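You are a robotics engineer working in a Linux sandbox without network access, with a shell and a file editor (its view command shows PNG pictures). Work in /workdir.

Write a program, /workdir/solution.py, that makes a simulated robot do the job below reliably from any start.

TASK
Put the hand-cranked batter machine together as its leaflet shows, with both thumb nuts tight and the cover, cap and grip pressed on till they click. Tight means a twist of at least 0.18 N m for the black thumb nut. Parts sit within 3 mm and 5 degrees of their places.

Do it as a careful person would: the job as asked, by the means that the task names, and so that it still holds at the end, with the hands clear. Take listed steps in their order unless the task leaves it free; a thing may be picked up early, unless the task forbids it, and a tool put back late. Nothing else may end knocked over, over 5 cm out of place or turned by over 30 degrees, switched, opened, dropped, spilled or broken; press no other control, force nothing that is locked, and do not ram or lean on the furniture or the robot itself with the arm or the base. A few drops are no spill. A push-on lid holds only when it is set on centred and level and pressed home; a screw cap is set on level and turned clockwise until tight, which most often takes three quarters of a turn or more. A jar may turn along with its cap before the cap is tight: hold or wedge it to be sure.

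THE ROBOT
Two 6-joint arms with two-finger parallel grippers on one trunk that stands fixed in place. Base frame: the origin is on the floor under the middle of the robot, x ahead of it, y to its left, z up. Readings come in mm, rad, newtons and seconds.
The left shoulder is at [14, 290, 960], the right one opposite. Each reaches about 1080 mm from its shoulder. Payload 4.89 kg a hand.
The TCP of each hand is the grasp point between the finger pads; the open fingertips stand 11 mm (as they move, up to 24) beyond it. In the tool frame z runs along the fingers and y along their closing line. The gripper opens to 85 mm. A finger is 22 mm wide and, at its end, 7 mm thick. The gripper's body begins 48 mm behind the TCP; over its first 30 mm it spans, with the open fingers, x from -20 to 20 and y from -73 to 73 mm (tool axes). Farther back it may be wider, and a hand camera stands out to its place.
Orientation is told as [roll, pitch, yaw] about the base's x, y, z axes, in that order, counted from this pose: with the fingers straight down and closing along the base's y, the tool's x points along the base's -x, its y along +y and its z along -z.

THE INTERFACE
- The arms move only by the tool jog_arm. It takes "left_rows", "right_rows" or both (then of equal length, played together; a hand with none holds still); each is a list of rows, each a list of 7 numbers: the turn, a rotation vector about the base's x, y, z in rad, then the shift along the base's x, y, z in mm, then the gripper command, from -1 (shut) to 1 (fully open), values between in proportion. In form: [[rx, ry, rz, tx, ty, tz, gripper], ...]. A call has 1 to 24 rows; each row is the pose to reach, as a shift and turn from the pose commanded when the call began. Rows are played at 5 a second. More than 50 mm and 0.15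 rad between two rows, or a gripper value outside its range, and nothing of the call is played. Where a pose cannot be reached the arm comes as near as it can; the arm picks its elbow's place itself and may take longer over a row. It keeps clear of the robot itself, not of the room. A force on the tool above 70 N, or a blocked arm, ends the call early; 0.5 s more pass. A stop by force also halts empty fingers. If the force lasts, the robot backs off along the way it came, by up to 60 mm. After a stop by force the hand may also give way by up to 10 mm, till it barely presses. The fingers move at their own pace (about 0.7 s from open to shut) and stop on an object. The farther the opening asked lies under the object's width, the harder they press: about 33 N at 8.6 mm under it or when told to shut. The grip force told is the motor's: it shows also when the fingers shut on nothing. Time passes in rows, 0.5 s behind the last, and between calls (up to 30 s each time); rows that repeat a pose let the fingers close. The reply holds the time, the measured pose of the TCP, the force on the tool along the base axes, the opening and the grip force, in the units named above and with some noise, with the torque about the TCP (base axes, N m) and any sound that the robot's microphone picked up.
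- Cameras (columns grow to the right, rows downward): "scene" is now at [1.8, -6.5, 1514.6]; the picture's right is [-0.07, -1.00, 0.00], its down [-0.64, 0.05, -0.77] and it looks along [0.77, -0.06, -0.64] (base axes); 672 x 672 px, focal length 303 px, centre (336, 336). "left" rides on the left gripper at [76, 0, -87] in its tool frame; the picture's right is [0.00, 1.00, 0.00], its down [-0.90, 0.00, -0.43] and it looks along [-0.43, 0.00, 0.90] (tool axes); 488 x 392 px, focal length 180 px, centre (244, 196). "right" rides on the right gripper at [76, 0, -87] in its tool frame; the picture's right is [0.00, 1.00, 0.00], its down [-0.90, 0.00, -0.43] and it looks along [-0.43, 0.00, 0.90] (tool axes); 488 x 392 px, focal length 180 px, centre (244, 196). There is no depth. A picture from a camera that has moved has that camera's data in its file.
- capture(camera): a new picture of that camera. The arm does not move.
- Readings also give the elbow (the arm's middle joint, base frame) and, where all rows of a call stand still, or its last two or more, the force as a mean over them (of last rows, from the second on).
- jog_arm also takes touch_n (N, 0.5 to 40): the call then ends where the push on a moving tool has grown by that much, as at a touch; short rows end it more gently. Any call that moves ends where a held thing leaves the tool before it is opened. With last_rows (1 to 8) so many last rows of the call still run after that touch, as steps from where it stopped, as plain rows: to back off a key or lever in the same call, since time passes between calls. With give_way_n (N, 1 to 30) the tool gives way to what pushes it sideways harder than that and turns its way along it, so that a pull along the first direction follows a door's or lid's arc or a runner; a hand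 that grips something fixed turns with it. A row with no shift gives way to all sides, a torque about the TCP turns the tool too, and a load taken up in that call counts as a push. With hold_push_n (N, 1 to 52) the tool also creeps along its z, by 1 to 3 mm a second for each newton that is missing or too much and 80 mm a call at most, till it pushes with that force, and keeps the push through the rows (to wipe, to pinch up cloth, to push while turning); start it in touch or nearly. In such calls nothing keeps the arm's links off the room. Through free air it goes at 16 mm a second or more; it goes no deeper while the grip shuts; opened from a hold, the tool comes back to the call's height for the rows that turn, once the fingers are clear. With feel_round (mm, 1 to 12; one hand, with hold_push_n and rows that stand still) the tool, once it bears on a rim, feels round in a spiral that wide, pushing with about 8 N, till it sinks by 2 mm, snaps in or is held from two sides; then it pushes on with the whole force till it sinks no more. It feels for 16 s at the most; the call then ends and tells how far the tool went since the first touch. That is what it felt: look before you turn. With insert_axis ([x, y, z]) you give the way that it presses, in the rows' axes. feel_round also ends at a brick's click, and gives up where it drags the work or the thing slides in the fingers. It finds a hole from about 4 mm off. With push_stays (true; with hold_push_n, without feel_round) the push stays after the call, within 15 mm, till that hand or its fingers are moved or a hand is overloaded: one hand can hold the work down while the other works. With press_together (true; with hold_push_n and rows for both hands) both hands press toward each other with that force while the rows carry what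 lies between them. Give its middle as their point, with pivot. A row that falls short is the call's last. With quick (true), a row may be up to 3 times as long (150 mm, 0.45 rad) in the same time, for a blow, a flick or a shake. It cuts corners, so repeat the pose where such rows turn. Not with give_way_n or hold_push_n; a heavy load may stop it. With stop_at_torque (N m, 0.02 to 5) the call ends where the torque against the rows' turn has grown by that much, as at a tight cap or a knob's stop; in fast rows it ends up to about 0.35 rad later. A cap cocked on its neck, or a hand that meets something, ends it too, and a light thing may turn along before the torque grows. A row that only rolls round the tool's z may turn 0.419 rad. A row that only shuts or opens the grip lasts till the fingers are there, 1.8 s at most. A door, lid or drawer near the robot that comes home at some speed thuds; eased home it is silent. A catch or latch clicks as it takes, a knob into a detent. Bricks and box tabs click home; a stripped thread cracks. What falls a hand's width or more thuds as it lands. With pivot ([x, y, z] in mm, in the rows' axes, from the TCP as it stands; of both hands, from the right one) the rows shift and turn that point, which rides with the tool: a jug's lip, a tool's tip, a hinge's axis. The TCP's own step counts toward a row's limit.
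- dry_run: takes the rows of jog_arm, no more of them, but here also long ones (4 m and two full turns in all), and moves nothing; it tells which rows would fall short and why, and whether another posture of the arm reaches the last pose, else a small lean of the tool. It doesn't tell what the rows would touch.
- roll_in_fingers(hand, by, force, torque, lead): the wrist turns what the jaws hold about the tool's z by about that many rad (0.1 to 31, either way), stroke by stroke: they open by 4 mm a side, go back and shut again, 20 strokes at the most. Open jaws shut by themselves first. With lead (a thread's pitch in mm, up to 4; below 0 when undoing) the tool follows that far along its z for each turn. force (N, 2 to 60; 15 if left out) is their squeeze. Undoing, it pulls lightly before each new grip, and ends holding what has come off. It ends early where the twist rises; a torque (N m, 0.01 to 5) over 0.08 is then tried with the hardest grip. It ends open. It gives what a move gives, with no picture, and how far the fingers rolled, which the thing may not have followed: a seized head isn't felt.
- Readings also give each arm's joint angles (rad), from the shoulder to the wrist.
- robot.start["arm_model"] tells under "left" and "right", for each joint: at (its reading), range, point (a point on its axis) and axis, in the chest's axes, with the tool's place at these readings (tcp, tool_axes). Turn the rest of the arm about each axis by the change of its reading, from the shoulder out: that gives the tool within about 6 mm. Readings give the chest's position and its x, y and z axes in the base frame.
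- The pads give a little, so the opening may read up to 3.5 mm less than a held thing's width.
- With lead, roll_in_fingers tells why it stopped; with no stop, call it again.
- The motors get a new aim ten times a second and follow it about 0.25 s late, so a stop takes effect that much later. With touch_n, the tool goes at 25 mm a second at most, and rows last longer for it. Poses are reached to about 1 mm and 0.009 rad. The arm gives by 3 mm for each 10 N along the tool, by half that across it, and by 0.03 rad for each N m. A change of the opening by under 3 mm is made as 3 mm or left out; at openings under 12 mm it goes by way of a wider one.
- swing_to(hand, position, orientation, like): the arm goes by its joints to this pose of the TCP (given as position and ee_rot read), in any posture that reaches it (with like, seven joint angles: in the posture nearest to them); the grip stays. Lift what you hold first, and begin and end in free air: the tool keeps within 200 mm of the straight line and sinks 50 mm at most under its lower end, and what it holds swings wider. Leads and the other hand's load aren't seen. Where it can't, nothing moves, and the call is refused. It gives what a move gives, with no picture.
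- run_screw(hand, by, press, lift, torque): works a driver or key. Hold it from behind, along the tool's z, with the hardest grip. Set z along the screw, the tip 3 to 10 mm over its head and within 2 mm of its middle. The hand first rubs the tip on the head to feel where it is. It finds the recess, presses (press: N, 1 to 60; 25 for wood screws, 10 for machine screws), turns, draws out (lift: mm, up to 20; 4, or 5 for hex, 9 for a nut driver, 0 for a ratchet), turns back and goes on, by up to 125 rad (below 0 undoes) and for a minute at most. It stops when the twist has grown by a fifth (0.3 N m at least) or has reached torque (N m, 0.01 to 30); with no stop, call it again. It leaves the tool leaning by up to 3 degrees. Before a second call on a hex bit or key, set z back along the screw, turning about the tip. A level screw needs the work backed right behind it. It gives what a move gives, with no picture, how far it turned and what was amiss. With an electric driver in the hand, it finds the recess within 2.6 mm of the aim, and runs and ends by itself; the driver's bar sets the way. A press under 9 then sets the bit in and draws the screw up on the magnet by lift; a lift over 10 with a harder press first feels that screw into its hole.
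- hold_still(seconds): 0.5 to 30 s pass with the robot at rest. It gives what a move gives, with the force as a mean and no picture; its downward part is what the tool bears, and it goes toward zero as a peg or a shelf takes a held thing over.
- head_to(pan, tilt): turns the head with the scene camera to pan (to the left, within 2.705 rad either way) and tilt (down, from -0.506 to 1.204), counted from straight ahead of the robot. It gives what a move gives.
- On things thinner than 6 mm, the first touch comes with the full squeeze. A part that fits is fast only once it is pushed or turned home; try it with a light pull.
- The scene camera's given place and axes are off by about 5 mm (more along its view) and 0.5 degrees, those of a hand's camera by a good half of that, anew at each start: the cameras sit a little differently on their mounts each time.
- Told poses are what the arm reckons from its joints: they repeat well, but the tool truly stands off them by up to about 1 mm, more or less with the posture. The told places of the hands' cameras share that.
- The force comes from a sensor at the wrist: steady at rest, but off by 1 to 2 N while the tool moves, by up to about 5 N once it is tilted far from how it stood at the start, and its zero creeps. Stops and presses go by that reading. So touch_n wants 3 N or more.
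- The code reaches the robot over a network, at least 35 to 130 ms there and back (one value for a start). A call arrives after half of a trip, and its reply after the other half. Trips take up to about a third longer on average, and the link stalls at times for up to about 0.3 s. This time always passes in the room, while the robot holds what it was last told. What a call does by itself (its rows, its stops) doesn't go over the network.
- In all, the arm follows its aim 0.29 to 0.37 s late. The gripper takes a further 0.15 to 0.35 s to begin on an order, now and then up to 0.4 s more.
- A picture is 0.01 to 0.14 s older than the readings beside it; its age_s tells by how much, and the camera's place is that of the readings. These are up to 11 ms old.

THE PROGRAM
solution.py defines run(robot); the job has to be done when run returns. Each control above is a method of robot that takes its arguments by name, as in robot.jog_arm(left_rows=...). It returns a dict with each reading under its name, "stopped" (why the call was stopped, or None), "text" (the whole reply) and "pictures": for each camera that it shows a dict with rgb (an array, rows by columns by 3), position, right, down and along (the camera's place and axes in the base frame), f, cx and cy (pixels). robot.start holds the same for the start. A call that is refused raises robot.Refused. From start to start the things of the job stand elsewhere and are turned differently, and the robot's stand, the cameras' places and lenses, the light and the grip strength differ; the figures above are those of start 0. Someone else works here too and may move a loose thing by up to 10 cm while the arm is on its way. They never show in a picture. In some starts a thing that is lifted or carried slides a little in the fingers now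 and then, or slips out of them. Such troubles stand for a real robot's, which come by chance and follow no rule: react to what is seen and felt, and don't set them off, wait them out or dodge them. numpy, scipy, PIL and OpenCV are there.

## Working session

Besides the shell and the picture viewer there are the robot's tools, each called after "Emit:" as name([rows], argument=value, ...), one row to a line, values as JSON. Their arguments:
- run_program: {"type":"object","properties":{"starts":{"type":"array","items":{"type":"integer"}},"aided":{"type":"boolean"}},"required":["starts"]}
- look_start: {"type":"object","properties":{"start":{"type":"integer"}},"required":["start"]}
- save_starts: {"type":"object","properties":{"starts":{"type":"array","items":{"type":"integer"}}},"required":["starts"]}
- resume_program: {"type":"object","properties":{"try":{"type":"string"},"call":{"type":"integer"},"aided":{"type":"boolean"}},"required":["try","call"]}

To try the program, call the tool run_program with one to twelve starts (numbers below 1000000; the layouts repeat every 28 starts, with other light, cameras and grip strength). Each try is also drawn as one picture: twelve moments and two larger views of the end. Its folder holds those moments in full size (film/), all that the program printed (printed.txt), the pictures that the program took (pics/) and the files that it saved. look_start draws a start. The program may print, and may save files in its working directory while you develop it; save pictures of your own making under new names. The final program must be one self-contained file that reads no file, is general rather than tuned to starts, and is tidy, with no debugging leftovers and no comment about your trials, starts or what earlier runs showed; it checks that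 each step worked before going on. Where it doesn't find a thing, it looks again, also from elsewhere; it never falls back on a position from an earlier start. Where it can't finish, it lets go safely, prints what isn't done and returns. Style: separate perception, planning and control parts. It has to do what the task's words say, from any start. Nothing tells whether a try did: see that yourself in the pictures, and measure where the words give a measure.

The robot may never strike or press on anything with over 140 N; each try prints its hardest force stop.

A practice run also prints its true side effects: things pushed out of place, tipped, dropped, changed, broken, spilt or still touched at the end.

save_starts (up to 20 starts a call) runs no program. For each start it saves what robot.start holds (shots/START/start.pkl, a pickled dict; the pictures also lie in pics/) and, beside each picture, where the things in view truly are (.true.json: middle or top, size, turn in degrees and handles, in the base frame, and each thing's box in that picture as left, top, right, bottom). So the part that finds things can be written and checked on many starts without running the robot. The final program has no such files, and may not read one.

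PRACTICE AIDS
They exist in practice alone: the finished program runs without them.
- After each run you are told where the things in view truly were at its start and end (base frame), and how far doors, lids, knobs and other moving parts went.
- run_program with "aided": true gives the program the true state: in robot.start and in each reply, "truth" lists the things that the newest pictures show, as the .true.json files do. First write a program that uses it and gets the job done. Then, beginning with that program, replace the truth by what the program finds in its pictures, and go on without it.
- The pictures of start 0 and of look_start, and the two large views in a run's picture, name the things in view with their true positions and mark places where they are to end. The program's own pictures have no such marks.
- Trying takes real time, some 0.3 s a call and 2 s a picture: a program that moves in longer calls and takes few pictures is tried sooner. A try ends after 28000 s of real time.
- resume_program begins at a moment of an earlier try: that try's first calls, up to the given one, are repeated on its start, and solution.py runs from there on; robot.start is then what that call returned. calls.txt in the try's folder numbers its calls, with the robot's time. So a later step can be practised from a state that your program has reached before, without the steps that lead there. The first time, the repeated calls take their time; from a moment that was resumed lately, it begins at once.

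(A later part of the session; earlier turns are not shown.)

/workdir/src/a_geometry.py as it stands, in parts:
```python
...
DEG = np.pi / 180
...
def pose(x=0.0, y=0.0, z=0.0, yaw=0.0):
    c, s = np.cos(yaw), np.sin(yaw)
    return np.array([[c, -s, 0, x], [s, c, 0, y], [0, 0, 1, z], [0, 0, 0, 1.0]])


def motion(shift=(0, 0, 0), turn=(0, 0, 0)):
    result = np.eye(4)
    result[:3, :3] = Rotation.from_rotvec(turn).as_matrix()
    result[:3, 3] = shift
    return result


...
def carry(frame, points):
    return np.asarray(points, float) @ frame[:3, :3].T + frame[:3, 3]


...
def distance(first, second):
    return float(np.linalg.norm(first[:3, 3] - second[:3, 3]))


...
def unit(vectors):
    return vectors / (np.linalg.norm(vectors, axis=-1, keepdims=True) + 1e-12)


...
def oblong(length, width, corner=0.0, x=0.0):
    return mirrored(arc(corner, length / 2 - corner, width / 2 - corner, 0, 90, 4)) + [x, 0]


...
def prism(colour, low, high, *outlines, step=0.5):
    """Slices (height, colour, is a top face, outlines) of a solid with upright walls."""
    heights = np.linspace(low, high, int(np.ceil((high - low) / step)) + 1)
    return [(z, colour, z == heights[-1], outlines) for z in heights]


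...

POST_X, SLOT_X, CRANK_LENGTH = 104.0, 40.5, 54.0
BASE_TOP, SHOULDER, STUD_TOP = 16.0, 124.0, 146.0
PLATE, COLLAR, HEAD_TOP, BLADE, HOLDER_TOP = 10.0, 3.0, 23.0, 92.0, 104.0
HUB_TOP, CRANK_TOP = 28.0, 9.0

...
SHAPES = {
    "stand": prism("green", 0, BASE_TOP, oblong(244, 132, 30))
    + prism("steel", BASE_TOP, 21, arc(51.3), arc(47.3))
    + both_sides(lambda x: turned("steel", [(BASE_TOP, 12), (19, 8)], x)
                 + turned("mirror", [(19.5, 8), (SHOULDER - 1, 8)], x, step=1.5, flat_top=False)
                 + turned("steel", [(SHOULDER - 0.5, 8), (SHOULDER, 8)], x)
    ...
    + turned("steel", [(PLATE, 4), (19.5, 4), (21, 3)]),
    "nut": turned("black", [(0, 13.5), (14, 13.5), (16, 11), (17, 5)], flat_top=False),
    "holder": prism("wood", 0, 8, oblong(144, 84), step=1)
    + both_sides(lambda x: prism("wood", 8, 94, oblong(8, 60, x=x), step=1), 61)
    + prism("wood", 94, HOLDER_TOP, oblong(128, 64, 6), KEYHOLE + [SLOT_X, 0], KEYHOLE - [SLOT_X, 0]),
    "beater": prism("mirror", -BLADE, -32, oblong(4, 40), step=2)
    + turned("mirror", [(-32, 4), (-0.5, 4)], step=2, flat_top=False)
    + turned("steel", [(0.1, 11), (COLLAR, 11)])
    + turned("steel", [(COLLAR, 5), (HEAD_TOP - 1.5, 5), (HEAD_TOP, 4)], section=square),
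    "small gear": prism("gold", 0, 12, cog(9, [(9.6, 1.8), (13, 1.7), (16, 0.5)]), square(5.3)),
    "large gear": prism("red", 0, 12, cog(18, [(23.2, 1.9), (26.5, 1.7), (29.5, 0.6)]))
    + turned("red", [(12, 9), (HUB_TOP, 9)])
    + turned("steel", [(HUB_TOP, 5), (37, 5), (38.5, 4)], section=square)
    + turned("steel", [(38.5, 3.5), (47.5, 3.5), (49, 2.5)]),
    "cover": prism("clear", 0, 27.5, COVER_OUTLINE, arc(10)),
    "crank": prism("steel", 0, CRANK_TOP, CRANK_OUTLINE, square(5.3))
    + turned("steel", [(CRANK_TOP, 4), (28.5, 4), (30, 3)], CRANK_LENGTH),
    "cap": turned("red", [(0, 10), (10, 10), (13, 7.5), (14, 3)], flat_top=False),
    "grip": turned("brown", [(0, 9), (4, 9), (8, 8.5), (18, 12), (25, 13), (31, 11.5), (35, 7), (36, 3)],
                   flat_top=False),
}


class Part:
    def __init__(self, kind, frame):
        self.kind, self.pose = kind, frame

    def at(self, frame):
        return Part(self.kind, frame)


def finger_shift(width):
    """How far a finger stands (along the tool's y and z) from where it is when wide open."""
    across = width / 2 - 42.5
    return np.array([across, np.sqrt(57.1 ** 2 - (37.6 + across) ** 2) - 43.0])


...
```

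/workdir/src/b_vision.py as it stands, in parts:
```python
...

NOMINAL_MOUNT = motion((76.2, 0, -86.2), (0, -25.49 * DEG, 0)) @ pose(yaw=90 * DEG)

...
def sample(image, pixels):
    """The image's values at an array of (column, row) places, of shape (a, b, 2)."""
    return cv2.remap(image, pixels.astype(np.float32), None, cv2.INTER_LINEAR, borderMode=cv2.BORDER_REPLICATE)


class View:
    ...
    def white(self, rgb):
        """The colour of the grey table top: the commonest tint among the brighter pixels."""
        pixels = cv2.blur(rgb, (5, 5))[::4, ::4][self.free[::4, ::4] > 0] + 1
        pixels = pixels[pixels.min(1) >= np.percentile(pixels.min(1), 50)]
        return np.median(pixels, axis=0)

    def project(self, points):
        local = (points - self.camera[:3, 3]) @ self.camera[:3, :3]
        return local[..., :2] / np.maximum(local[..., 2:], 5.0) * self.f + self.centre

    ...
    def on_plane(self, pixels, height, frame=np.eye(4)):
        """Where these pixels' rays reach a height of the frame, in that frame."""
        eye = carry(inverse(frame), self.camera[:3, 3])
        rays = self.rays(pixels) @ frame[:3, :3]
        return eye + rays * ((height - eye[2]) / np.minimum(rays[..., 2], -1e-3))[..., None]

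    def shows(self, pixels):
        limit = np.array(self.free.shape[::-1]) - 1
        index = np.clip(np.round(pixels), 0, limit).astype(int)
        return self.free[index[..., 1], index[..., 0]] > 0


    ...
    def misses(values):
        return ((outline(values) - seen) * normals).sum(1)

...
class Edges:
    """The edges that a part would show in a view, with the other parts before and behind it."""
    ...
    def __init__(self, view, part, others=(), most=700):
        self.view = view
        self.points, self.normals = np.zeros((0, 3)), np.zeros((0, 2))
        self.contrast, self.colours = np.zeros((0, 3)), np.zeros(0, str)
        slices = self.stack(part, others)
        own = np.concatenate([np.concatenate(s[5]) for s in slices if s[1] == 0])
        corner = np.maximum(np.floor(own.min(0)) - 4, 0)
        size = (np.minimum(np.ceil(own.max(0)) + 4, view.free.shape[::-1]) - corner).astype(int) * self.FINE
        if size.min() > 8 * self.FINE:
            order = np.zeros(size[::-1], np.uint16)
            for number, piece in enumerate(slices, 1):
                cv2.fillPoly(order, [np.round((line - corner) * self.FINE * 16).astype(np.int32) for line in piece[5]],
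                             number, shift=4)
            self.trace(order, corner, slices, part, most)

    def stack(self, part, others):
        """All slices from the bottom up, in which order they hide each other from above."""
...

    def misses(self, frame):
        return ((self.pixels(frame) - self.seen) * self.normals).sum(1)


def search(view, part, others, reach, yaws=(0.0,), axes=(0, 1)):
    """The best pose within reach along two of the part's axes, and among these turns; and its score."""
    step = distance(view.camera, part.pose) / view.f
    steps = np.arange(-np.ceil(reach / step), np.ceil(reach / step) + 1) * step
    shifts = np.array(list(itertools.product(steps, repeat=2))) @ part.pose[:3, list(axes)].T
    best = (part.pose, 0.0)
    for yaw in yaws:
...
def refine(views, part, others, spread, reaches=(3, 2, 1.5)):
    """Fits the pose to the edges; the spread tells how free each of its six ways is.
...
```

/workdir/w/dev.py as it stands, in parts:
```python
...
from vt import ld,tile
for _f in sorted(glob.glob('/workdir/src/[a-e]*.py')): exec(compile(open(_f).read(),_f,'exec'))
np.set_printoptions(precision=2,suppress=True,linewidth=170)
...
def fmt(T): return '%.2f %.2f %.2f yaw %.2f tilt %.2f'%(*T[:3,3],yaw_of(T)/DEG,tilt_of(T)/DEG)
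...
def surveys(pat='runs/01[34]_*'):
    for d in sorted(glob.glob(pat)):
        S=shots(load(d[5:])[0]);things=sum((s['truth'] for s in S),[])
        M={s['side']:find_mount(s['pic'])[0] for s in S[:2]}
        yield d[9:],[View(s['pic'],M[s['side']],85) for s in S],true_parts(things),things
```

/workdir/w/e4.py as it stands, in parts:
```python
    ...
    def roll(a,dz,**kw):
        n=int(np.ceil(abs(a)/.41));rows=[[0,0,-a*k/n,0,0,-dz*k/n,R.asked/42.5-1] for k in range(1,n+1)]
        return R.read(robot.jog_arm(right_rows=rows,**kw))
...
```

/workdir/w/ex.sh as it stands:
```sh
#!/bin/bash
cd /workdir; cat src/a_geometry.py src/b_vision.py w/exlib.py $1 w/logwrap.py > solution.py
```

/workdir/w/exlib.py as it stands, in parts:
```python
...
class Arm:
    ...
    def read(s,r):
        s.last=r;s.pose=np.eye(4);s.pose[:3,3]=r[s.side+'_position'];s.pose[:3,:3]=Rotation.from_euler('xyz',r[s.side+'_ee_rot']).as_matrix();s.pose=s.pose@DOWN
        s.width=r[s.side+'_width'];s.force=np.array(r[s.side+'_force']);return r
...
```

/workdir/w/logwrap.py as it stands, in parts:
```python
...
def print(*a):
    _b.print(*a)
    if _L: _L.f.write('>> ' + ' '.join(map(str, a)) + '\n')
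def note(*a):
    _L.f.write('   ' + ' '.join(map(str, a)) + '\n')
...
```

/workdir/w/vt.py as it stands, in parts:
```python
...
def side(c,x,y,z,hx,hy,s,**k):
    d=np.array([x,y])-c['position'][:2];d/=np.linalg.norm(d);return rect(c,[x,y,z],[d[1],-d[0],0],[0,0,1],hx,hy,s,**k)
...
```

View /workdir/w/a.png

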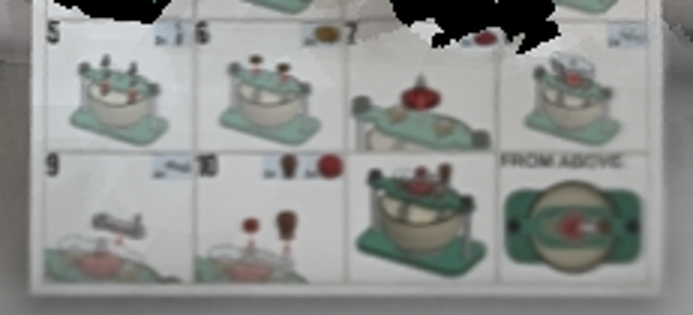

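```bash
cd /workdir && python3 - <<'E'
s=open('src/a_geometry.py').read()
s=s.replace('''POST_X, SLOT_X, CRANK_LENGTH = 104.0, 40.5, 54.0
''','''TABLE = 740.0
WORK_AREA = np.array([[540.0, -580.0], [1120.0, 460.0]])
POST_X, SLOT_X, CRANK_LENGTH = 104.0, 40.5, 54.0
''')
s=s.replace("HUB_TOP, CRANK_TOP = 28.0, 9.0","HUB_TOP, CRANK_TOP, REST_TOP, LEAFLET_LEAN = 29.3, 9.0, 12.0, 30 * DEG")
s=s.replace('''                   flat_top=False),
}


class Part:
    def __init__(self, kind, frame):
        self.kind, self.pose = kind, frame

    def at(self, frame):
        return Part(self.kind, frame)
''','''                   flat_top=False),
    "rest": prism("wood", 0, REST_TOP, oblong(100, 12), oblong(12, 84, x=56), oblong(12, 84, x=-56), step=1),
    "leaflet": [(z, "table", False, (oblong(420, 8) + [0, 4 + z * np.tan(LEAFLET_LEAN)],)) for z in range(0, 266, 5)],
}
CORNERS = {kind: np.concatenate([np.c_[line, np.full(len(line), z)] for z, _, _, lines in slices for line in lines])
           for kind, slices in SHAPES.items()}
ROUND = ("bowl", "nut", "cap", "grip")


def like_turns(kind):
    """The turns about its upright axis that leave a part as it was."""
    count = 24 if kind in ROUND else 1 if kind in ("small gear", "crank") else 2
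    return np.arange(count) * 2 * np.pi / count


class Part:
    """A thing with its pose, and the thing that it rides on, if that is not the table."""

    def __init__(self, kind, frame, base=None):
        self.kind, self.pose, self.base = kind, frame, base

    def at(self, frame):
        return Part(self.kind, frame)

    def corners(self):
        return carry(self.pose, CORNERS[self.kind])


FINGERS_DOWN = np.diag([-1.0, 1.0, -1.0, 1.0])


def tool_pose(x, y, z, yaw=0.0, lean=0.0):
    """Fingers down; a lean about the closing line swings them away from the camera's side."""
    return pose(x, y, z, yaw) @ motion(turn=(0, -lean, 0)) @ FINGERS_DOWN
''')
open('src/a_geometry.py','w').write(s)

s=open('src/b_vision.py').read()
s=s.replace('''NOMINAL_MOUNT =''','''# Each colour's brightness, with redness and yellowness as shares of it; and how far these may stray.
HUES = {"green": ((0.58, -0.45, -0.1), (0.5, 0.25, 0.3)), "red": ((0.45, 1.1, 0.6), (0.5, 0.55, 0.4)),
        "gold": ((0.6, 0.26, 0.7), (0.6, 0.2, 0.27)), "wood": ((0.6, 0.3, 0.44), (0.5, 0.15, 0.2)),
        "brown": ((0.45, 0.47, 0.46), (0.45, 0.2, 0.2)), "black": ((0.2, 0, 0), (0.28, 0.25, 0.25)),
        "clear": ((0.88, -0.07, -0.1), (0.6, 0.08, 0.08)), "cream": ((0.7, 0.07, 0.2), (0.6, 0.14, 0.14)),
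        "steel": ((0.85, 0, -0.02), (0.9, 0.12, 0.12))}

NOMINAL_MOUNT =''',1)
s=s.replace('''        """The colour of the grey table top: the commonest tint among the brighter pixels."""
        pixels = cv2.blur(rgb, (5, 5))[::4, ::4][self.free[::4, ::4] > 0] + 1
        pixels = pixels[pixels.min(1) >= np.percentile(pixels.min(1), 50)]
        return np.median(pixels, axis=0)
''','''        """The colour of the grey table top: the usual one among the brighter pixels that fall on it."""
        rows, cols = np.multiply(np.nonzero(self.free[::4, ::4]), 4)
        places = self.on_plane(np.c_[cols, rows], TABLE)[:, :2]
        on_table = np.all((places > WORK_AREA[0] + 50) & (places < WORK_AREA[1] - 50), axis=1)
        pixels = cv2.blur(rgb, (5, 5))[rows, cols][on_table | (on_table.sum() < 200)] + 1
        return np.median(pixels[pixels.min(1) >= np.percentile(pixels.min(1), 50)], axis=0)

    def likeness(self, colour, pixels):
        """How much the picture has this colour at these places, from 0 to 1."""
        hue = sample(self.channels, pixels)
        hue[..., 1:] /= np.maximum(hue[..., :1], 0.15)
        usual, stray = HUES[colour]
        return np.clip(1.5 - (((hue - usual) / stray) ** 2).sum(-1), 0, 1)
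''')
s=s.replace('''        slices = self.stack(part, others)
        own = np.concatenate([np.concatenate(s[5]) for s in slices if s[1] == 0])
        corner = np.maximum(np.floor(own.min(0)) - 4, 0)
        size = (np.minimum(np.ceil(own.max(0)) + 4, view.free.shape[::-1]) - corner).astype(int) * self.FINE
        if size.min() > 8 * self.FINE:
            order''','''        own = view.project(part.corners())
        corner = np.maximum(np.floor(own.min(0)) - 4, 0)
        far_corner = np.minimum(np.ceil(own.max(0)) + 4, view.free.shape[::-1])
        size = (far_corner - corner).astype(int) * self.FINE
        if size.min() > 8 * self.FINE:
            spans = [(other, view.project(other.corners()[::5])) for other in others]
            slices = self.stack(part, [other for other, span in spans
                                       if np.all(span.max(0) > corner) and np.all(span.min(0) < far_corner)])
            order''')
s=s.replace('''    def misses(self, frame):
        return ((self.pixels(frame) - self.seen) * self.normals).sum(1)
''','''    def misses(self, frame):
        return ((self.pixels(frame) - self.seen) * self.normals).sum(1)

    def colouring(self, frame):
        """How well the picture has the part's colours inside its edges; bare metal and glass take any."""
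        inside = self.pixels(frame)[:, None] - self.normals[:, None] * np.array([1.0, 2.0, 3.5])[:, None]
        shares = [self.view.likeness(colour, inside[self.colours == colour]).max(1)
                  for colour in set(self.colours) - {"steel", "clear"}]
        return float(np.concatenate(shares).mean()) if shares else 1.0
''')
open('src/b_vision.py','w').write(s)
E
cat > src/c_finding.py <<'E'
# ======================================================================================
# Perception: finding the things on the table and keeping track of them
# ======================================================================================

# What each thing is spotted by: the height and colour of its widest face, and that face's period.
FACES = {"stand": (BASE_TOP, "green", 180), "bowl": (91, "cream", 0), "bridge": (PLATE, "green", 180),
         "holder": (HOLDER_TOP, "wood", 180), "large gear": (12, "red", 20), "small gear": (12, "gold", 40),
         "nut": (9, "black", 0), "grip": (22, "brown", 0), "cap": (7, "red", 0), "cover": (27, "clear", 180),
         "crank": (CRANK_TOP, "steel", 360)}
PAIRS = ("nut", "small gear")

# Red (1) and green (-1) spots of the leaflet's print: across the sheet, and up it.
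LEAFLET_SPOTS = np.array([
    [-66, 18, 1], [-164, 22, 1], [150, 48, 1], [50, 76, 1], [-10, 88, 1], [50, 134, 1], [152, 146, 1], [-64, 48, 1],
    [-194, 24, -1], [70, 26, -1], [186, 34, -1], [116, 36, -1], [20, 38, -1], [116, 62, -1], [186, 62, -1],
    [-136, 110, -1], [-36, 110, -1], [166, 110, -1], [46, 112, -1], [-174, 118, -1]])


def ground_grid(cell, height):
    x, y = np.meshgrid(*(np.arange(low, high, cell) for low, high in WORK_AREA.T))
    return np.stack([x, y, np.full_like(x, height)], -1)


def along_outline(outline, step):
    """Points at even steps round a closed outline."""
    closed = np.r_[outline, outline[:1]]
    lengths = np.r_[0, np.cumsum(np.linalg.norm(np.diff(closed, axis=0), axis=1))]
    stations = np.linspace(0, lengths[-1], max(4, int(lengths[-1] / step)), endpoint=False)
    return np.stack([np.interp(stations, lengths, column) for column in closed.T], -1)


def face_pattern(outlines, half):
    """Kernels for a face, given in cells: its area against its surround, and its edges' directions."""
    area = np.zeros((2 * half + 1, 2 * half + 1), np.float32)
    cv2.fillPoly(area, [np.round(outlines[0] + half).astype(np.int32)], 1)
    surround = cv2.dilate(area, np.ones((7, 7))) - cv2.dilate(area, np.ones((3, 3)))
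    edges = np.zeros(area.shape, np.complex64)
    for outline in outlines:
        points = along_outline(outline, 0.5)
        tangents = unit(np.roll(points, -1, 0) - np.roll(points, 1, 0)) @ [1, 1j]
        cols, rows = np.round(points + half).astype(int).T
        np.add.at(edges, (rows, cols), -tangents ** 2)
    edges /= np.abs(edges).sum()
    return area / area.sum() - surround / surround.sum(), edges.real, edges.imag


def spot(view, kind, foot, count=3):
    """The likeliest upright poses of a part anywhere in the view, each with a score up to 1."""
    height, colour, period = FACES[kind]
    outlines = min(SHAPES[kind], key=lambda piece: abs(piece[0] - height) - 0.1 * piece[2])[3]
    middle = (outlines[0].max(0) + outlines[0].min(0)) / 2
    radius = np.linalg.norm(outlines[0] - middle, axis=1).max()
    cell = 3.0 if radius > 50 else 2.0
    grid = ground_grid(cell, foot + height)
    pixels = view.project(grid)
    shown = view.shows(pixels)
    plan = sample(view.channels, pixels)
    slope = (ndimage.gaussian_filter(plan, (0.8, 0.8, 0), order=(0, 1, 0))
             + 1j * ndimage.gaussian_filter(plan, (0.8, 0.8, 0), order=(1, 0, 0)))
    edges = (slope ** 2).sum(2) / ((np.abs(slope) ** 2).sum(2) + 0.025 ** 2) * shown
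    likeness = view.likeness(colour, pixels) * shown
    layers = (0 * likeness, 2 * edges.real * likeness, 2 * edges.imag * likeness) if colour == "steel" \
        else (likeness, edges.real, edges.imag)
    yaws = np.arange(0, max(period * DEG, 1e-6), 2 * cell / radius)
    scores = np.array([sum(cv2.filter2D(layer.astype(np.float32), -1, kernel, borderType=cv2.BORDER_CONSTANT)
                           for layer, kernel in zip(layers, face_pattern(
                               [(line - middle) @ pose(yaw=yaw)[:2, :2].T / cell for line in outlines],
                               int(radius / cell) + 5))) for yaw in yaws]) / 2
    best = scores.max(0)
    rows, cols = np.nonzero((best == ndimage.maximum_filter(best, 2 * int(radius / cell) + 1)) & (best > 0.25))
    places = sorted(zip(best[rows, cols], rows, cols), reverse=True)[:count]
    return [(pose(*grid[row, col, :2], foot, yaws[scores[:, row, col].argmax()]) @ pose(*-middle), float(score))
            for score, row, col in places]


def upright(kind, height=0.0):
    """The spread of a fit that keeps a part upright."""
    return 5, 5, height, 0, 0, 0 if kind in ROUND else 0.1


def locate(view, part, others, reach=5.0, yaws=(0.0,), spread=None):
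    """A part's pose near where it is thought to be, and how sure the picture makes that (0 to 1)."""
    frame, _ = search(view, part, others, reach, yaws)
    frame, support = refine([view], part.at(frame), others, spread or upright(part.kind))
    edges = Edges(view, part.at(frame), others, most=200)
    return frame, support * min(1.0, 2 * edges.colouring(frame))


def find_leaflet(views):
    """The pose of the middle of the leaflet's lower edge, or None."""
    across, up, sign = LEAFLET_SPOTS.T
    spots = np.c_[across, up * np.sin(LEAFLET_LEAN), up * np.cos(LEAFLET_LEAN)]
    places = ground_grid(6.0, TABLE).reshape(-1, 3)
    best = (0.3, None)
    for yaw in np.arange(-130, -49, 2) * DEG:
        points = places[:, None] + carry(pose(yaw=yaw), spots)
        total, count = 0.0, 0.0
        for view in views:
            pixels = view.project(points)
            shown = view.shows(pixels)
            total = total + np.clip(sample(view.channels[..., 1], pixels) * sign / 0.08, -1, 1) * shown
            count = count + shown
        agreement = total / np.maximum(count, 1)
        scores = np.minimum(agreement[:, sign > 0].mean(1), agreement[:, sign < 0].mean(1))
        if scores.max() > best[0]:
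            best = (scores.max(), pose(*places[scores.argmax()], yaw))
    note("leaflet", best[0])
    return best[1]

E
sed -i 's/^for _f in/note=print\nfor _f in/' w/dev.py
cat > w/t8.py <<'E'
exec(open('w/dev.py').read())
R={k:([],[]) for k in FACES};tt={k:0 for k in FACES};best={k:[] for k in FACES}
for n,V,P,things in surveys():
    t=time.time();L=find_leaflet(V);print(n,fmt(L@pose(0,96.5)),[(t['centre'],t['yaw']) for t in things if 'machine leaflet' in t['name']][:1],time.time()-t)
    for k in FACES:
        b={}
        for i,v in enumerate(V):
            t=time.time();C=spot(v,k,752 if k=='bridge' else 740);tt[k]+=time.time()-t
            for T,sc in C:
                T2,q=locate(v,Part(k,T),[])
                d,j=min((distance(T2,p.pose),j) for j,p in enumerate(P) if p.kind==k)
                R[k][d>4].append((round(sc*q,2),round(sc,2),round(q,2),n[5:],i,*T2[:2,3].astype(int).tolist(),round(d)))
                if d<4:b[j]=max(b.get(j,(0,)),R[k][0][-1])
        best[k]+=[b.get(j,(0,n)) for j,p in enumerate(P) if p.kind==k]
for k in R: print(k,'t %.2f'%(tt[k]/32),'\n  worst best',sorted(best[k])[:2],'\n  false',sorted(R[k][1])[::-1][:3])
E
python3 w/t8.py
```

```text
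leaflet 0.9166666666666666
start10 1121.97 0.09 740.00 yaw -84.00 tilt 0.00 [([1121.0, -4.0, 873.0], -84.0)] 3.0702242851257324
leaflet 0.9946632513569461
start12 1109.56 -83.43 740.00 yaw -98.00 tilt 0.00 [] 3.2020180225372314
leaflet 0.9935327059485846
start13 1140.26 -75.27 740.00 yaw -86.00 tilt 0.00 [] 2.9546918869018555
leaflet 0.875
start16 1092.26 -70.73 740.00 yaw -94.00 tilt 0.00 [] 3.024974822998047
leaflet 0.9913538328061501
start17 1098.44 58.63 740.00 yaw -92.00 tilt 0.00 [([1102.0, 57.0, 873.0], -91.0)] 3.0069384574890137
leaflet 1.0
start2 1115.56 -56.57 740.00 yaw -82.00 tilt 0.00 [([1117.0, -55.0, 873.0], -82.0)] 2.8921620845794678
leaflet 0.8809063750474403
start21 1115.97 27.91 740.00 yaw -96.00 tilt 0.00 [([1116.0, 26.0, 873.0], -95.0)] 2.492464780807495
leaflet 1.0
start22 1055.03 -77.24 740.00 yaw -80.00 tilt 0.00 [([1056.0, -75.0, 873.0], -80.0)] 3.1913375854492188
stand t 0.70 
  worst best [(0.52, 0.82, 0.63, '13', 0, 756, -2, 1), (0.55, 0.83, 0.66, '16', 1, 756, -10, 2)] 
  false [(0.25, 0.61, 0.41, '16', 3, 757, -15, 6), (0.08, 0.38, 0.2, '17', 2, 922, 280, 372), (0.04, 0.42, 0.09, '22', 2, 826, 275, 310)]
bowl t 0.03 
  worst best [(0.51, 0.78, 0.65, '17', 2, 716, 242, 1), (0.61, 0.73, 0.84, '13', 2, 704, 252, 2)] 
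  false [(0.0, 0.4, 0.0, '12', 2, 1010, 394, 322), (0.0, 0.39, 0.01, '2', 2, 994, 401, 301), (0.0, 0.39, 0.01, '10', 1, 752, 176, 41)]
bridge t 0.70 
  worst best [(0.64, 0.87, 0.73, '13', 2, 916, 135, 2), (0.68, 0.86, 0.79, '17', 0, 896, 265, 2)] 
  false [(0.72, 0.85, 0.85, '16', 1, 908, 179, 4), (0.54, 0.8, 0.68, '13', 1, 918, 129, 6), (0.34, 0.45, 0.75, '13', 3, 919, 128, 7)]
holder t 0.43 
  worst best [(0.38, 0.59, 0.65, '13', 3, 917, -269, 1), (0.4, 0.55, 0.73, '2', 3, 896, -353, 0)] 
  false [(0.16, 0.64, 0.25, '13', 0, 863, -147, 132), (0.15, 0.62, 0.25, '21', 0, 854, -163, 135), (0.14, 0.51, 0.27, '13', 2, 885, -190, 84)]
large gear t 0.12 
  worst best [(0.2, 0.41, 0.5, '13', 1, 665, -287, 1), (0.23, 0.43, 0.53, '17', 2, 664, -309, 1)] 
  false []
small gear t 0.11 
  worst best [(0.16, 0.27, 0.57, '17', 1, 861, -193, 1), (0.18, 0.29, 0.62, '13', 3, 772, -164, 2)] 
  false [(0.08, 0.27, 0.3, '2', 0, 669, -212, 8), (0.06, 0.27, 0.23, '16', 2, 911, 449, 657), (0.05, 0.27, 0.19, '22', 2, 720, 426, 657)]
nut t 0.06 
  worst best [(0.85, 0.86, 0.99, '2', 0, 618, 8, 1), (0.86, 0.87, 0.99, '21', 1, 625, -7, 0)] 
  false [(0.29, 0.43, 0.68, '10', 2, 883, 187, 287), (0.25, 0.51, 0.49, '12', 2, 754, -156, 7), (0.24, 0.41, 0.58, '2', 0, 865, 181, 301)]
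grip t 0.06 
  worst best [(0.73, 0.77, 0.94, '17', 1, 619, -121, 1), (0.75, 0.78, 0.96, '13', 1, 657, -123, 0)] 
  false [(0.27, 0.39, 0.7, '21', 3, 981, -331, 427), (0.15, 0.42, 0.36, '12', 3, 894, -391, 216), (0.14, 0.37, 0.37, '21', 3, 889, -353, 366)]
cap t 0.06 
  worst best [(0.39, 0.69, 0.56, '17', 1, 860, -137, 3), (0.39, 0.75, 0.52, '13', 3, 881, -103, 3)] 
  false [(0.54, 0.54, 1.0, '16', 1, 1120, -33, 272), (0.52, 0.76, 0.69, '22', 1, 1076, -54, 297), (0.46, 0.73, 0.62, '22', 2, 1063, -96, 263)]
cover t 0.37 
  worst best [(0.72, 0.78, 0.92, '22', 3, 769, -338, 0), (0.74, 0.8, 0.93, '16', 3, 776, -343, 1)] 
  false [(0.17, 0.27, 0.63, '12', 0, 1037, -239, 267), (0.16, 0.29, 0.54, '16', 0, 1033, -238, 276), (0.16, 0.28, 0.56, '22', 0, 1027, -271, 267)]
crank t 1.76 
  worst best [(0.36, 0.65, 0.55, '13', 1, 604, 36, 2), (0.38, 0.62, 0.61, '21', 0, 614, 139, 3)] 
  false [(0.33, 0.56, 0.59, '10', 0, 844, -208, 336), (0.32, 0.57, 0.55, '10', 0, 861, -270, 399), (0.32, 0.52, 0.61, '16', 0, 796, -252, 398)]
```

```bash
cd /workdir && ls && ls src w runs && cat src/a_geometry.py
```

```text
pics
runs
shots
solution.py
src
start0
w
runs:
003_start0
004_start0
006_start0
007_start0
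008_start0
009_start0
010_start0
011_start0
012_start0
013_start10
013_start12
014_start13
014_start16
014_start17
014_start2
014_start21
014_start22

src:
a_geometry.py
b_vision.py
c_finding.py

w:
a.png
all.txt
b.png
c.png
d.png
dev.py
e1.py
e2.py
e3.py
e4.py
e5.py
e6.py
e7.py
e8.py
ex.sh
exlib.py
last.sh
lf0.png
lf1.png
lf2.png
lib0.py
logwrap.py
m0.png
m1.png
sheet.py
show.py
sil.npy
sil.py
sil2.py
t1.py
t2.py
t3.py
t4.py
t5.py
t6.py
t7.py
t8.py
vt.py
"""Puts the hand-cranked batter machine together as its leaflet shows.

Lengths are in mm, angles in rad and forces in N. A pose is a 4 x 4 matrix in the base frame.
The parts of the file: geometry, perception, planning, control and the job itself.
"""
import itertools

import cv2
import numpy as np
from scipy import ndimage
from scipy.spatial.transform import Rotation

# ======================================================================================
# Geometry: poses, and the shapes of the parts and of the hand
# ======================================================================================

DEG = np.pi / 180
UP = np.array([0.0, 0.0, 1.0])


def pose(x=0.0, y=0.0, z=0.0, yaw=0.0):
    c, s = np.cos(yaw), np.sin(yaw)
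    return np.array([[c, -s, 0, x], [s, c, 0, y], [0, 0, 1, z], [0, 0, 0, 1.0]])


def motion(shift=(0, 0, 0), turn=(0, 0, 0)):
    result = np.eye(4)
    result[:3, :3] = Rotation.from_rotvec(turn).as_matrix()
    result[:3, 3] = shift
    return result


def inverse(frame):
    return np.linalg.inv(frame)


def carry(frame, points):
    return np.asarray(points, float) @ frame[:3, :3].T + frame[:3, 3]


def raised(frame, height):
    return pose(z=height) @ frame


def at_height(frame, height):
    return raised(frame, height - frame[2, 3])


def turn_between(start, end):
    return Rotation.from_matrix(end[:3, :3] @ start[:3, :3].T).as_rotvec()


def distance(first, second):
    return float(np.linalg.norm(first[:3, 3] - second[:3, 3]))


def yaw_of(frame):
    return float(np.arctan2(frame[1, 0], frame[0, 0]))


def tilt_of(frame):
    return float(np.arccos(np.clip(frame[2, 2], -1, 1)))


def wrap(angle, period=2 * np.pi):
    return (angle + period / 2) % period - period / 2


def unit(vectors):
    return vectors / (np.linalg.norm(vectors, axis=-1, keepdims=True) + 1e-12)


def arc(radius, x=0.0, y=0.0, first=0.0, last=352.5, count=48):
    angles = np.linspace(first, last, count) * DEG
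    return np.c_[x + radius * np.cos(angles), y + radius * np.sin(angles)]


def mirrored(quarter):
    """A whole outline from its first quadrant."""
    half = np.r_[quarter, quarter[::-1] * [-1, 1]]
    return np.r_[half, -half]


def oblong(length, width, corner=0.0, x=0.0):
    return mirrored(arc(corner, length / 2 - corner, width / 2 - corner, 0, 90, 4)) + [x, 0]


def cog(teeth, flank):
    """A gear's outline, with a tooth on the x axis; the flank lists (radius, half thickness)."""
    tooth = [(r, -np.arcsin(h / r)) for r, h in flank] + [(r, np.arcsin(h / r)) for r, h in flank[::-1]]
    return np.array([[r * np.cos(a + 2 * np.pi * k / teeth), r * np.sin(a + 2 * np.pi * k / teeth)]
                     for k in range(teeth) for r, a in tooth])


def prism(colour, low, high, *outlines, step=0.5):
    """Slices (height, colour, is a top face, outlines) of a solid with upright walls."""
    heights = np.linspace(low, high, int(np.ceil((high - low) / step)) + 1)
    return [(z, colour, z == heights[-1], outlines) for z in heights]


def turned(colour, profile, x=0.0, step=0.5, flat_top=True, section=arc):
    """Slices of a solid whose profile lists (height, radius)."""
    heights, radii = np.array(profile, float).T
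    levels = np.linspace(heights[0], heights[-1], int(np.ceil((heights[-1] - heights[0]) / step)) + 1)
    return [(z, colour, flat_top and z == levels[-1], (section(np.interp(z, heights, radii)) + [x, 0],))
            for z in levels]


def square(half):
    return oblong(2 * half, 2 * half)


def both_sides(solid, x):
    return solid(x) + solid(-x)


TABLE = 740.0
WORK_AREA = np.array([[540.0, -580.0], [1120.0, 460.0]])
POST_X, SLOT_X, CRANK_LENGTH = 104.0, 40.5, 54.0
BASE_TOP, SHOULDER, STUD_TOP = 16.0, 124.0, 146.0
PLATE, COLLAR, HEAD_TOP, BLADE, HOLDER_TOP = 10.0, 3.0, 23.0, 92.0, 104.0
HUB_TOP, CRANK_TOP, REST_TOP, LEAFLET_LEAN = 29.3, 9.0, 12.0, 30 * DEG

KEYHOLE = mirrored(np.r_[arc(7.25, 0, 0, 0, 56.5, 8), [[4, 22]]])
BRIDGE_OUTLINE = mirrored(np.r_[arc(16, POST_X, 0, 0, 90, 7), [[64.8, 16]], arc(22, 43, 15, 30, 90, 3)])
COVER_OUTLINE = mirrored(np.r_[arc(21, SLOT_X, 0, 0, 90, 12), arc(34.3, 0, 0, 37.8, 90, 12)])
CRANK_OUTLINE = np.r_[arc(12, 0, 0, 38.7, 321.3, 36), arc(9, CRANK_LENGTH, 0, -123.6, 123.6, 28)]

# Each shape stands on z = 0, but for the beater, which hangs from the underside of its collar.
SHAPES = {
    "stand": prism("green", 0, BASE_TOP, oblong(244, 132, 30))
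    + prism("steel", BASE_TOP, 21, arc(51.3), arc(47.3))
    + both_sides(lambda x: turned("steel", [(BASE_TOP, 12), (19, 8)], x)
                 + turned("mirror", [(19.5, 8), (SHOULDER - 1, 8)], x, step=1.5, flat_top=False)
                 + turned("steel", [(SHOULDER - 0.5, 8), (SHOULDER, 8)], x)
                 + turned("steel", [(SHOULDER, 4), (STUD_TOP - 1.5, 4), (STUD_TOP, 3)], x), POST_X),
    "bowl": turned("cream", [(0, 45), (6, 45), (20, 65), (40, 75), (65, 80), (88, 81)], step=2, flat_top=False)
    + prism("red", 89.5, 91.5, arc(83, count=120, last=357), arc(79.5, count=120, last=357))[:-1],
    "bridge": prism("green", 0, PLATE, BRIDGE_OUTLINE, KEYHOLE + [SLOT_X, 0], KEYHOLE - [SLOT_X, 0],
                    arc(4.5, POST_X), arc(4.5, -POST_X))
    + turned("steel", [(PLATE, 4), (19.5, 4), (21, 3)]),
    "nut": turned("black", [(0, 13.5), (14, 13.5), (16, 11), (17, 5)], flat_top=False),
    "holder": prism("wood", 0, 8, oblong(144, 84), step=1)
    + both_sides(lambda x: prism("wood", 8, 94, oblong(8, 60, x=x), step=1), 61)
    + prism("wood", 94, HOLDER_TOP, oblong(128, 64, 6), KEYHOLE + [SLOT_X, 0], KEYHOLE - [SLOT_X, 0]),
    "beater": prism("mirror", -BLADE, -32, oblong(4, 40), step=2)
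    + turned("mirror", [(-32, 4), (-0.5, 4)], step=2, flat_top=False)
    + turned("steel", [(0.1, 11), (COLLAR, 11)])
    + turned("steel", [(COLLAR, 5), (HEAD_TOP - 1.5, 5), (HEAD_TOP, 4)], section=square),
    "small gear": prism("gold", 0, 12, cog(9, [(9.6, 1.8), (13, 1.7), (16, 0.5)]), square(5.3)),
    "large gear": prism("red", 0, 12, cog(18, [(23.2, 1.9), (26.5, 1.7), (29.5, 0.6)]))
    + turned("red", [(12, 9), (HUB_TOP, 9)])
    + turned("steel", [(HUB_TOP, 5), (37, 5), (38.5, 4)], section=square)
    + turned("steel", [(38.5, 3.5), (47.5, 3.5), (49, 2.5)]),
    "cover": prism("clear", 0, 27.5, COVER_OUTLINE, arc(10)),
    "crank": prism("steel", 0, CRANK_TOP, CRANK_OUTLINE, square(5.3))
    + turned("steel", [(CRANK_TOP, 4), (28.5, 4), (30, 3)], CRANK_LENGTH),
    "cap": turned("red", [(0, 10), (10, 10), (13, 7.5), (14, 3)], flat_top=False),
    "grip": turned("brown", [(0, 9), (4, 9), (8, 8.5), (18, 12), (25, 13), (31, 11.5), (35, 7), (36, 3)],
                   flat_top=False),
    "rest": prism("wood", 0, REST_TOP, oblong(100, 12), oblong(12, 84, x=56), oblong(12, 84, x=-56), step=1),
    "leaflet": [(z, "table", False, (oblong(420, 8) + [0, 4 + z * np.tan(LEAFLET_LEAN)],)) for z in range(0, 266, 5)],
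}
CORNERS = {kind: np.concatenate([np.c_[line, np.full(len(line), z)] for z, _, _, lines in slices for line in lines])
           for kind, slices in SHAPES.items()}
ROUND = ("bowl", "nut", "cap", "grip")


def like_turns(kind):
    """The turns about its upright axis that leave a part as it was."""
    count = 24 if kind in ROUND else 1 if kind in ("small gear", "crank") else 2
    return np.arange(count) * 2 * np.pi / count


class Part:
    """A thing with its pose, and the thing that it rides on, if that is not the table."""

    def __init__(self, kind, frame, base=None):
        self.kind, self.pose, self.base = kind, frame, base

    def at(self, frame):
        return Part(self.kind, frame)

    def corners(self):
        return carry(self.pose, CORNERS[self.kind])


FINGERS_DOWN = np.diag([-1.0, 1.0, -1.0, 1.0])


def tool_pose(x, y, z, yaw=0.0, lean=0.0):
    """Fingers down; a lean about the closing line swings them away from the camera's side."""
    return pose(x, y, z, yaw) @ motion(turn=(0, -lean, 0)) @ FINGERS_DOWN


def finger_shift(width):
    """How far a finger stands (along the tool's y and z) from where it is when wide open."""
    across = width / 2 - 42.5
    return np.array([across, np.sqrt(57.1 ** 2 - (37.6 + across) ** 2) - 43.0])


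def fingertip(width):
    return 11.3 + finger_shift(width)[1]


def hand_links(width):
    """The gripper as convex plates: (half extent along the tool's x, corners in its y and z)."""
    shift = finger_shift(width)
    swing = np.arctan2(43.0 + shift[1], 37.6 + shift[0]) - np.arctan2(43.0, 37.6)
    knee = [30.6, -83.2] + pose(yaw=swing)[:2, :2] @ [31.5, -3.8]

    def link(radius, *joints):
        return np.concatenate([arc(radius, *joint, 0, 315, 8) for joint in joints])

    inner, outer = shift + [50.3, -33.7], shift + [68.2, -39.7]
    finger = [(11.0, shift + [[42.5, -26.5], [50, -26.5], [50, 11.3], [42.5, 11.3]]),
              (7.5, shift + [[50, -34], [56, -34], [56, -2], [50, 2]]),
              (7.5, link(6.5, inner, outer)),
              (19.5, link(6.5, inner, (12.7, -76.7))),
              (13.5, link(6.5, outer, knee))]
    palm = (20.0, np.array([[-16, -48], [16, -48], [38, -62], [38, -80], [-38, -80], [-38, -62.0]]))
    return [palm] + [(half, corners * [side, 1]) for half, corners in finger for side in (1, -1)]
```

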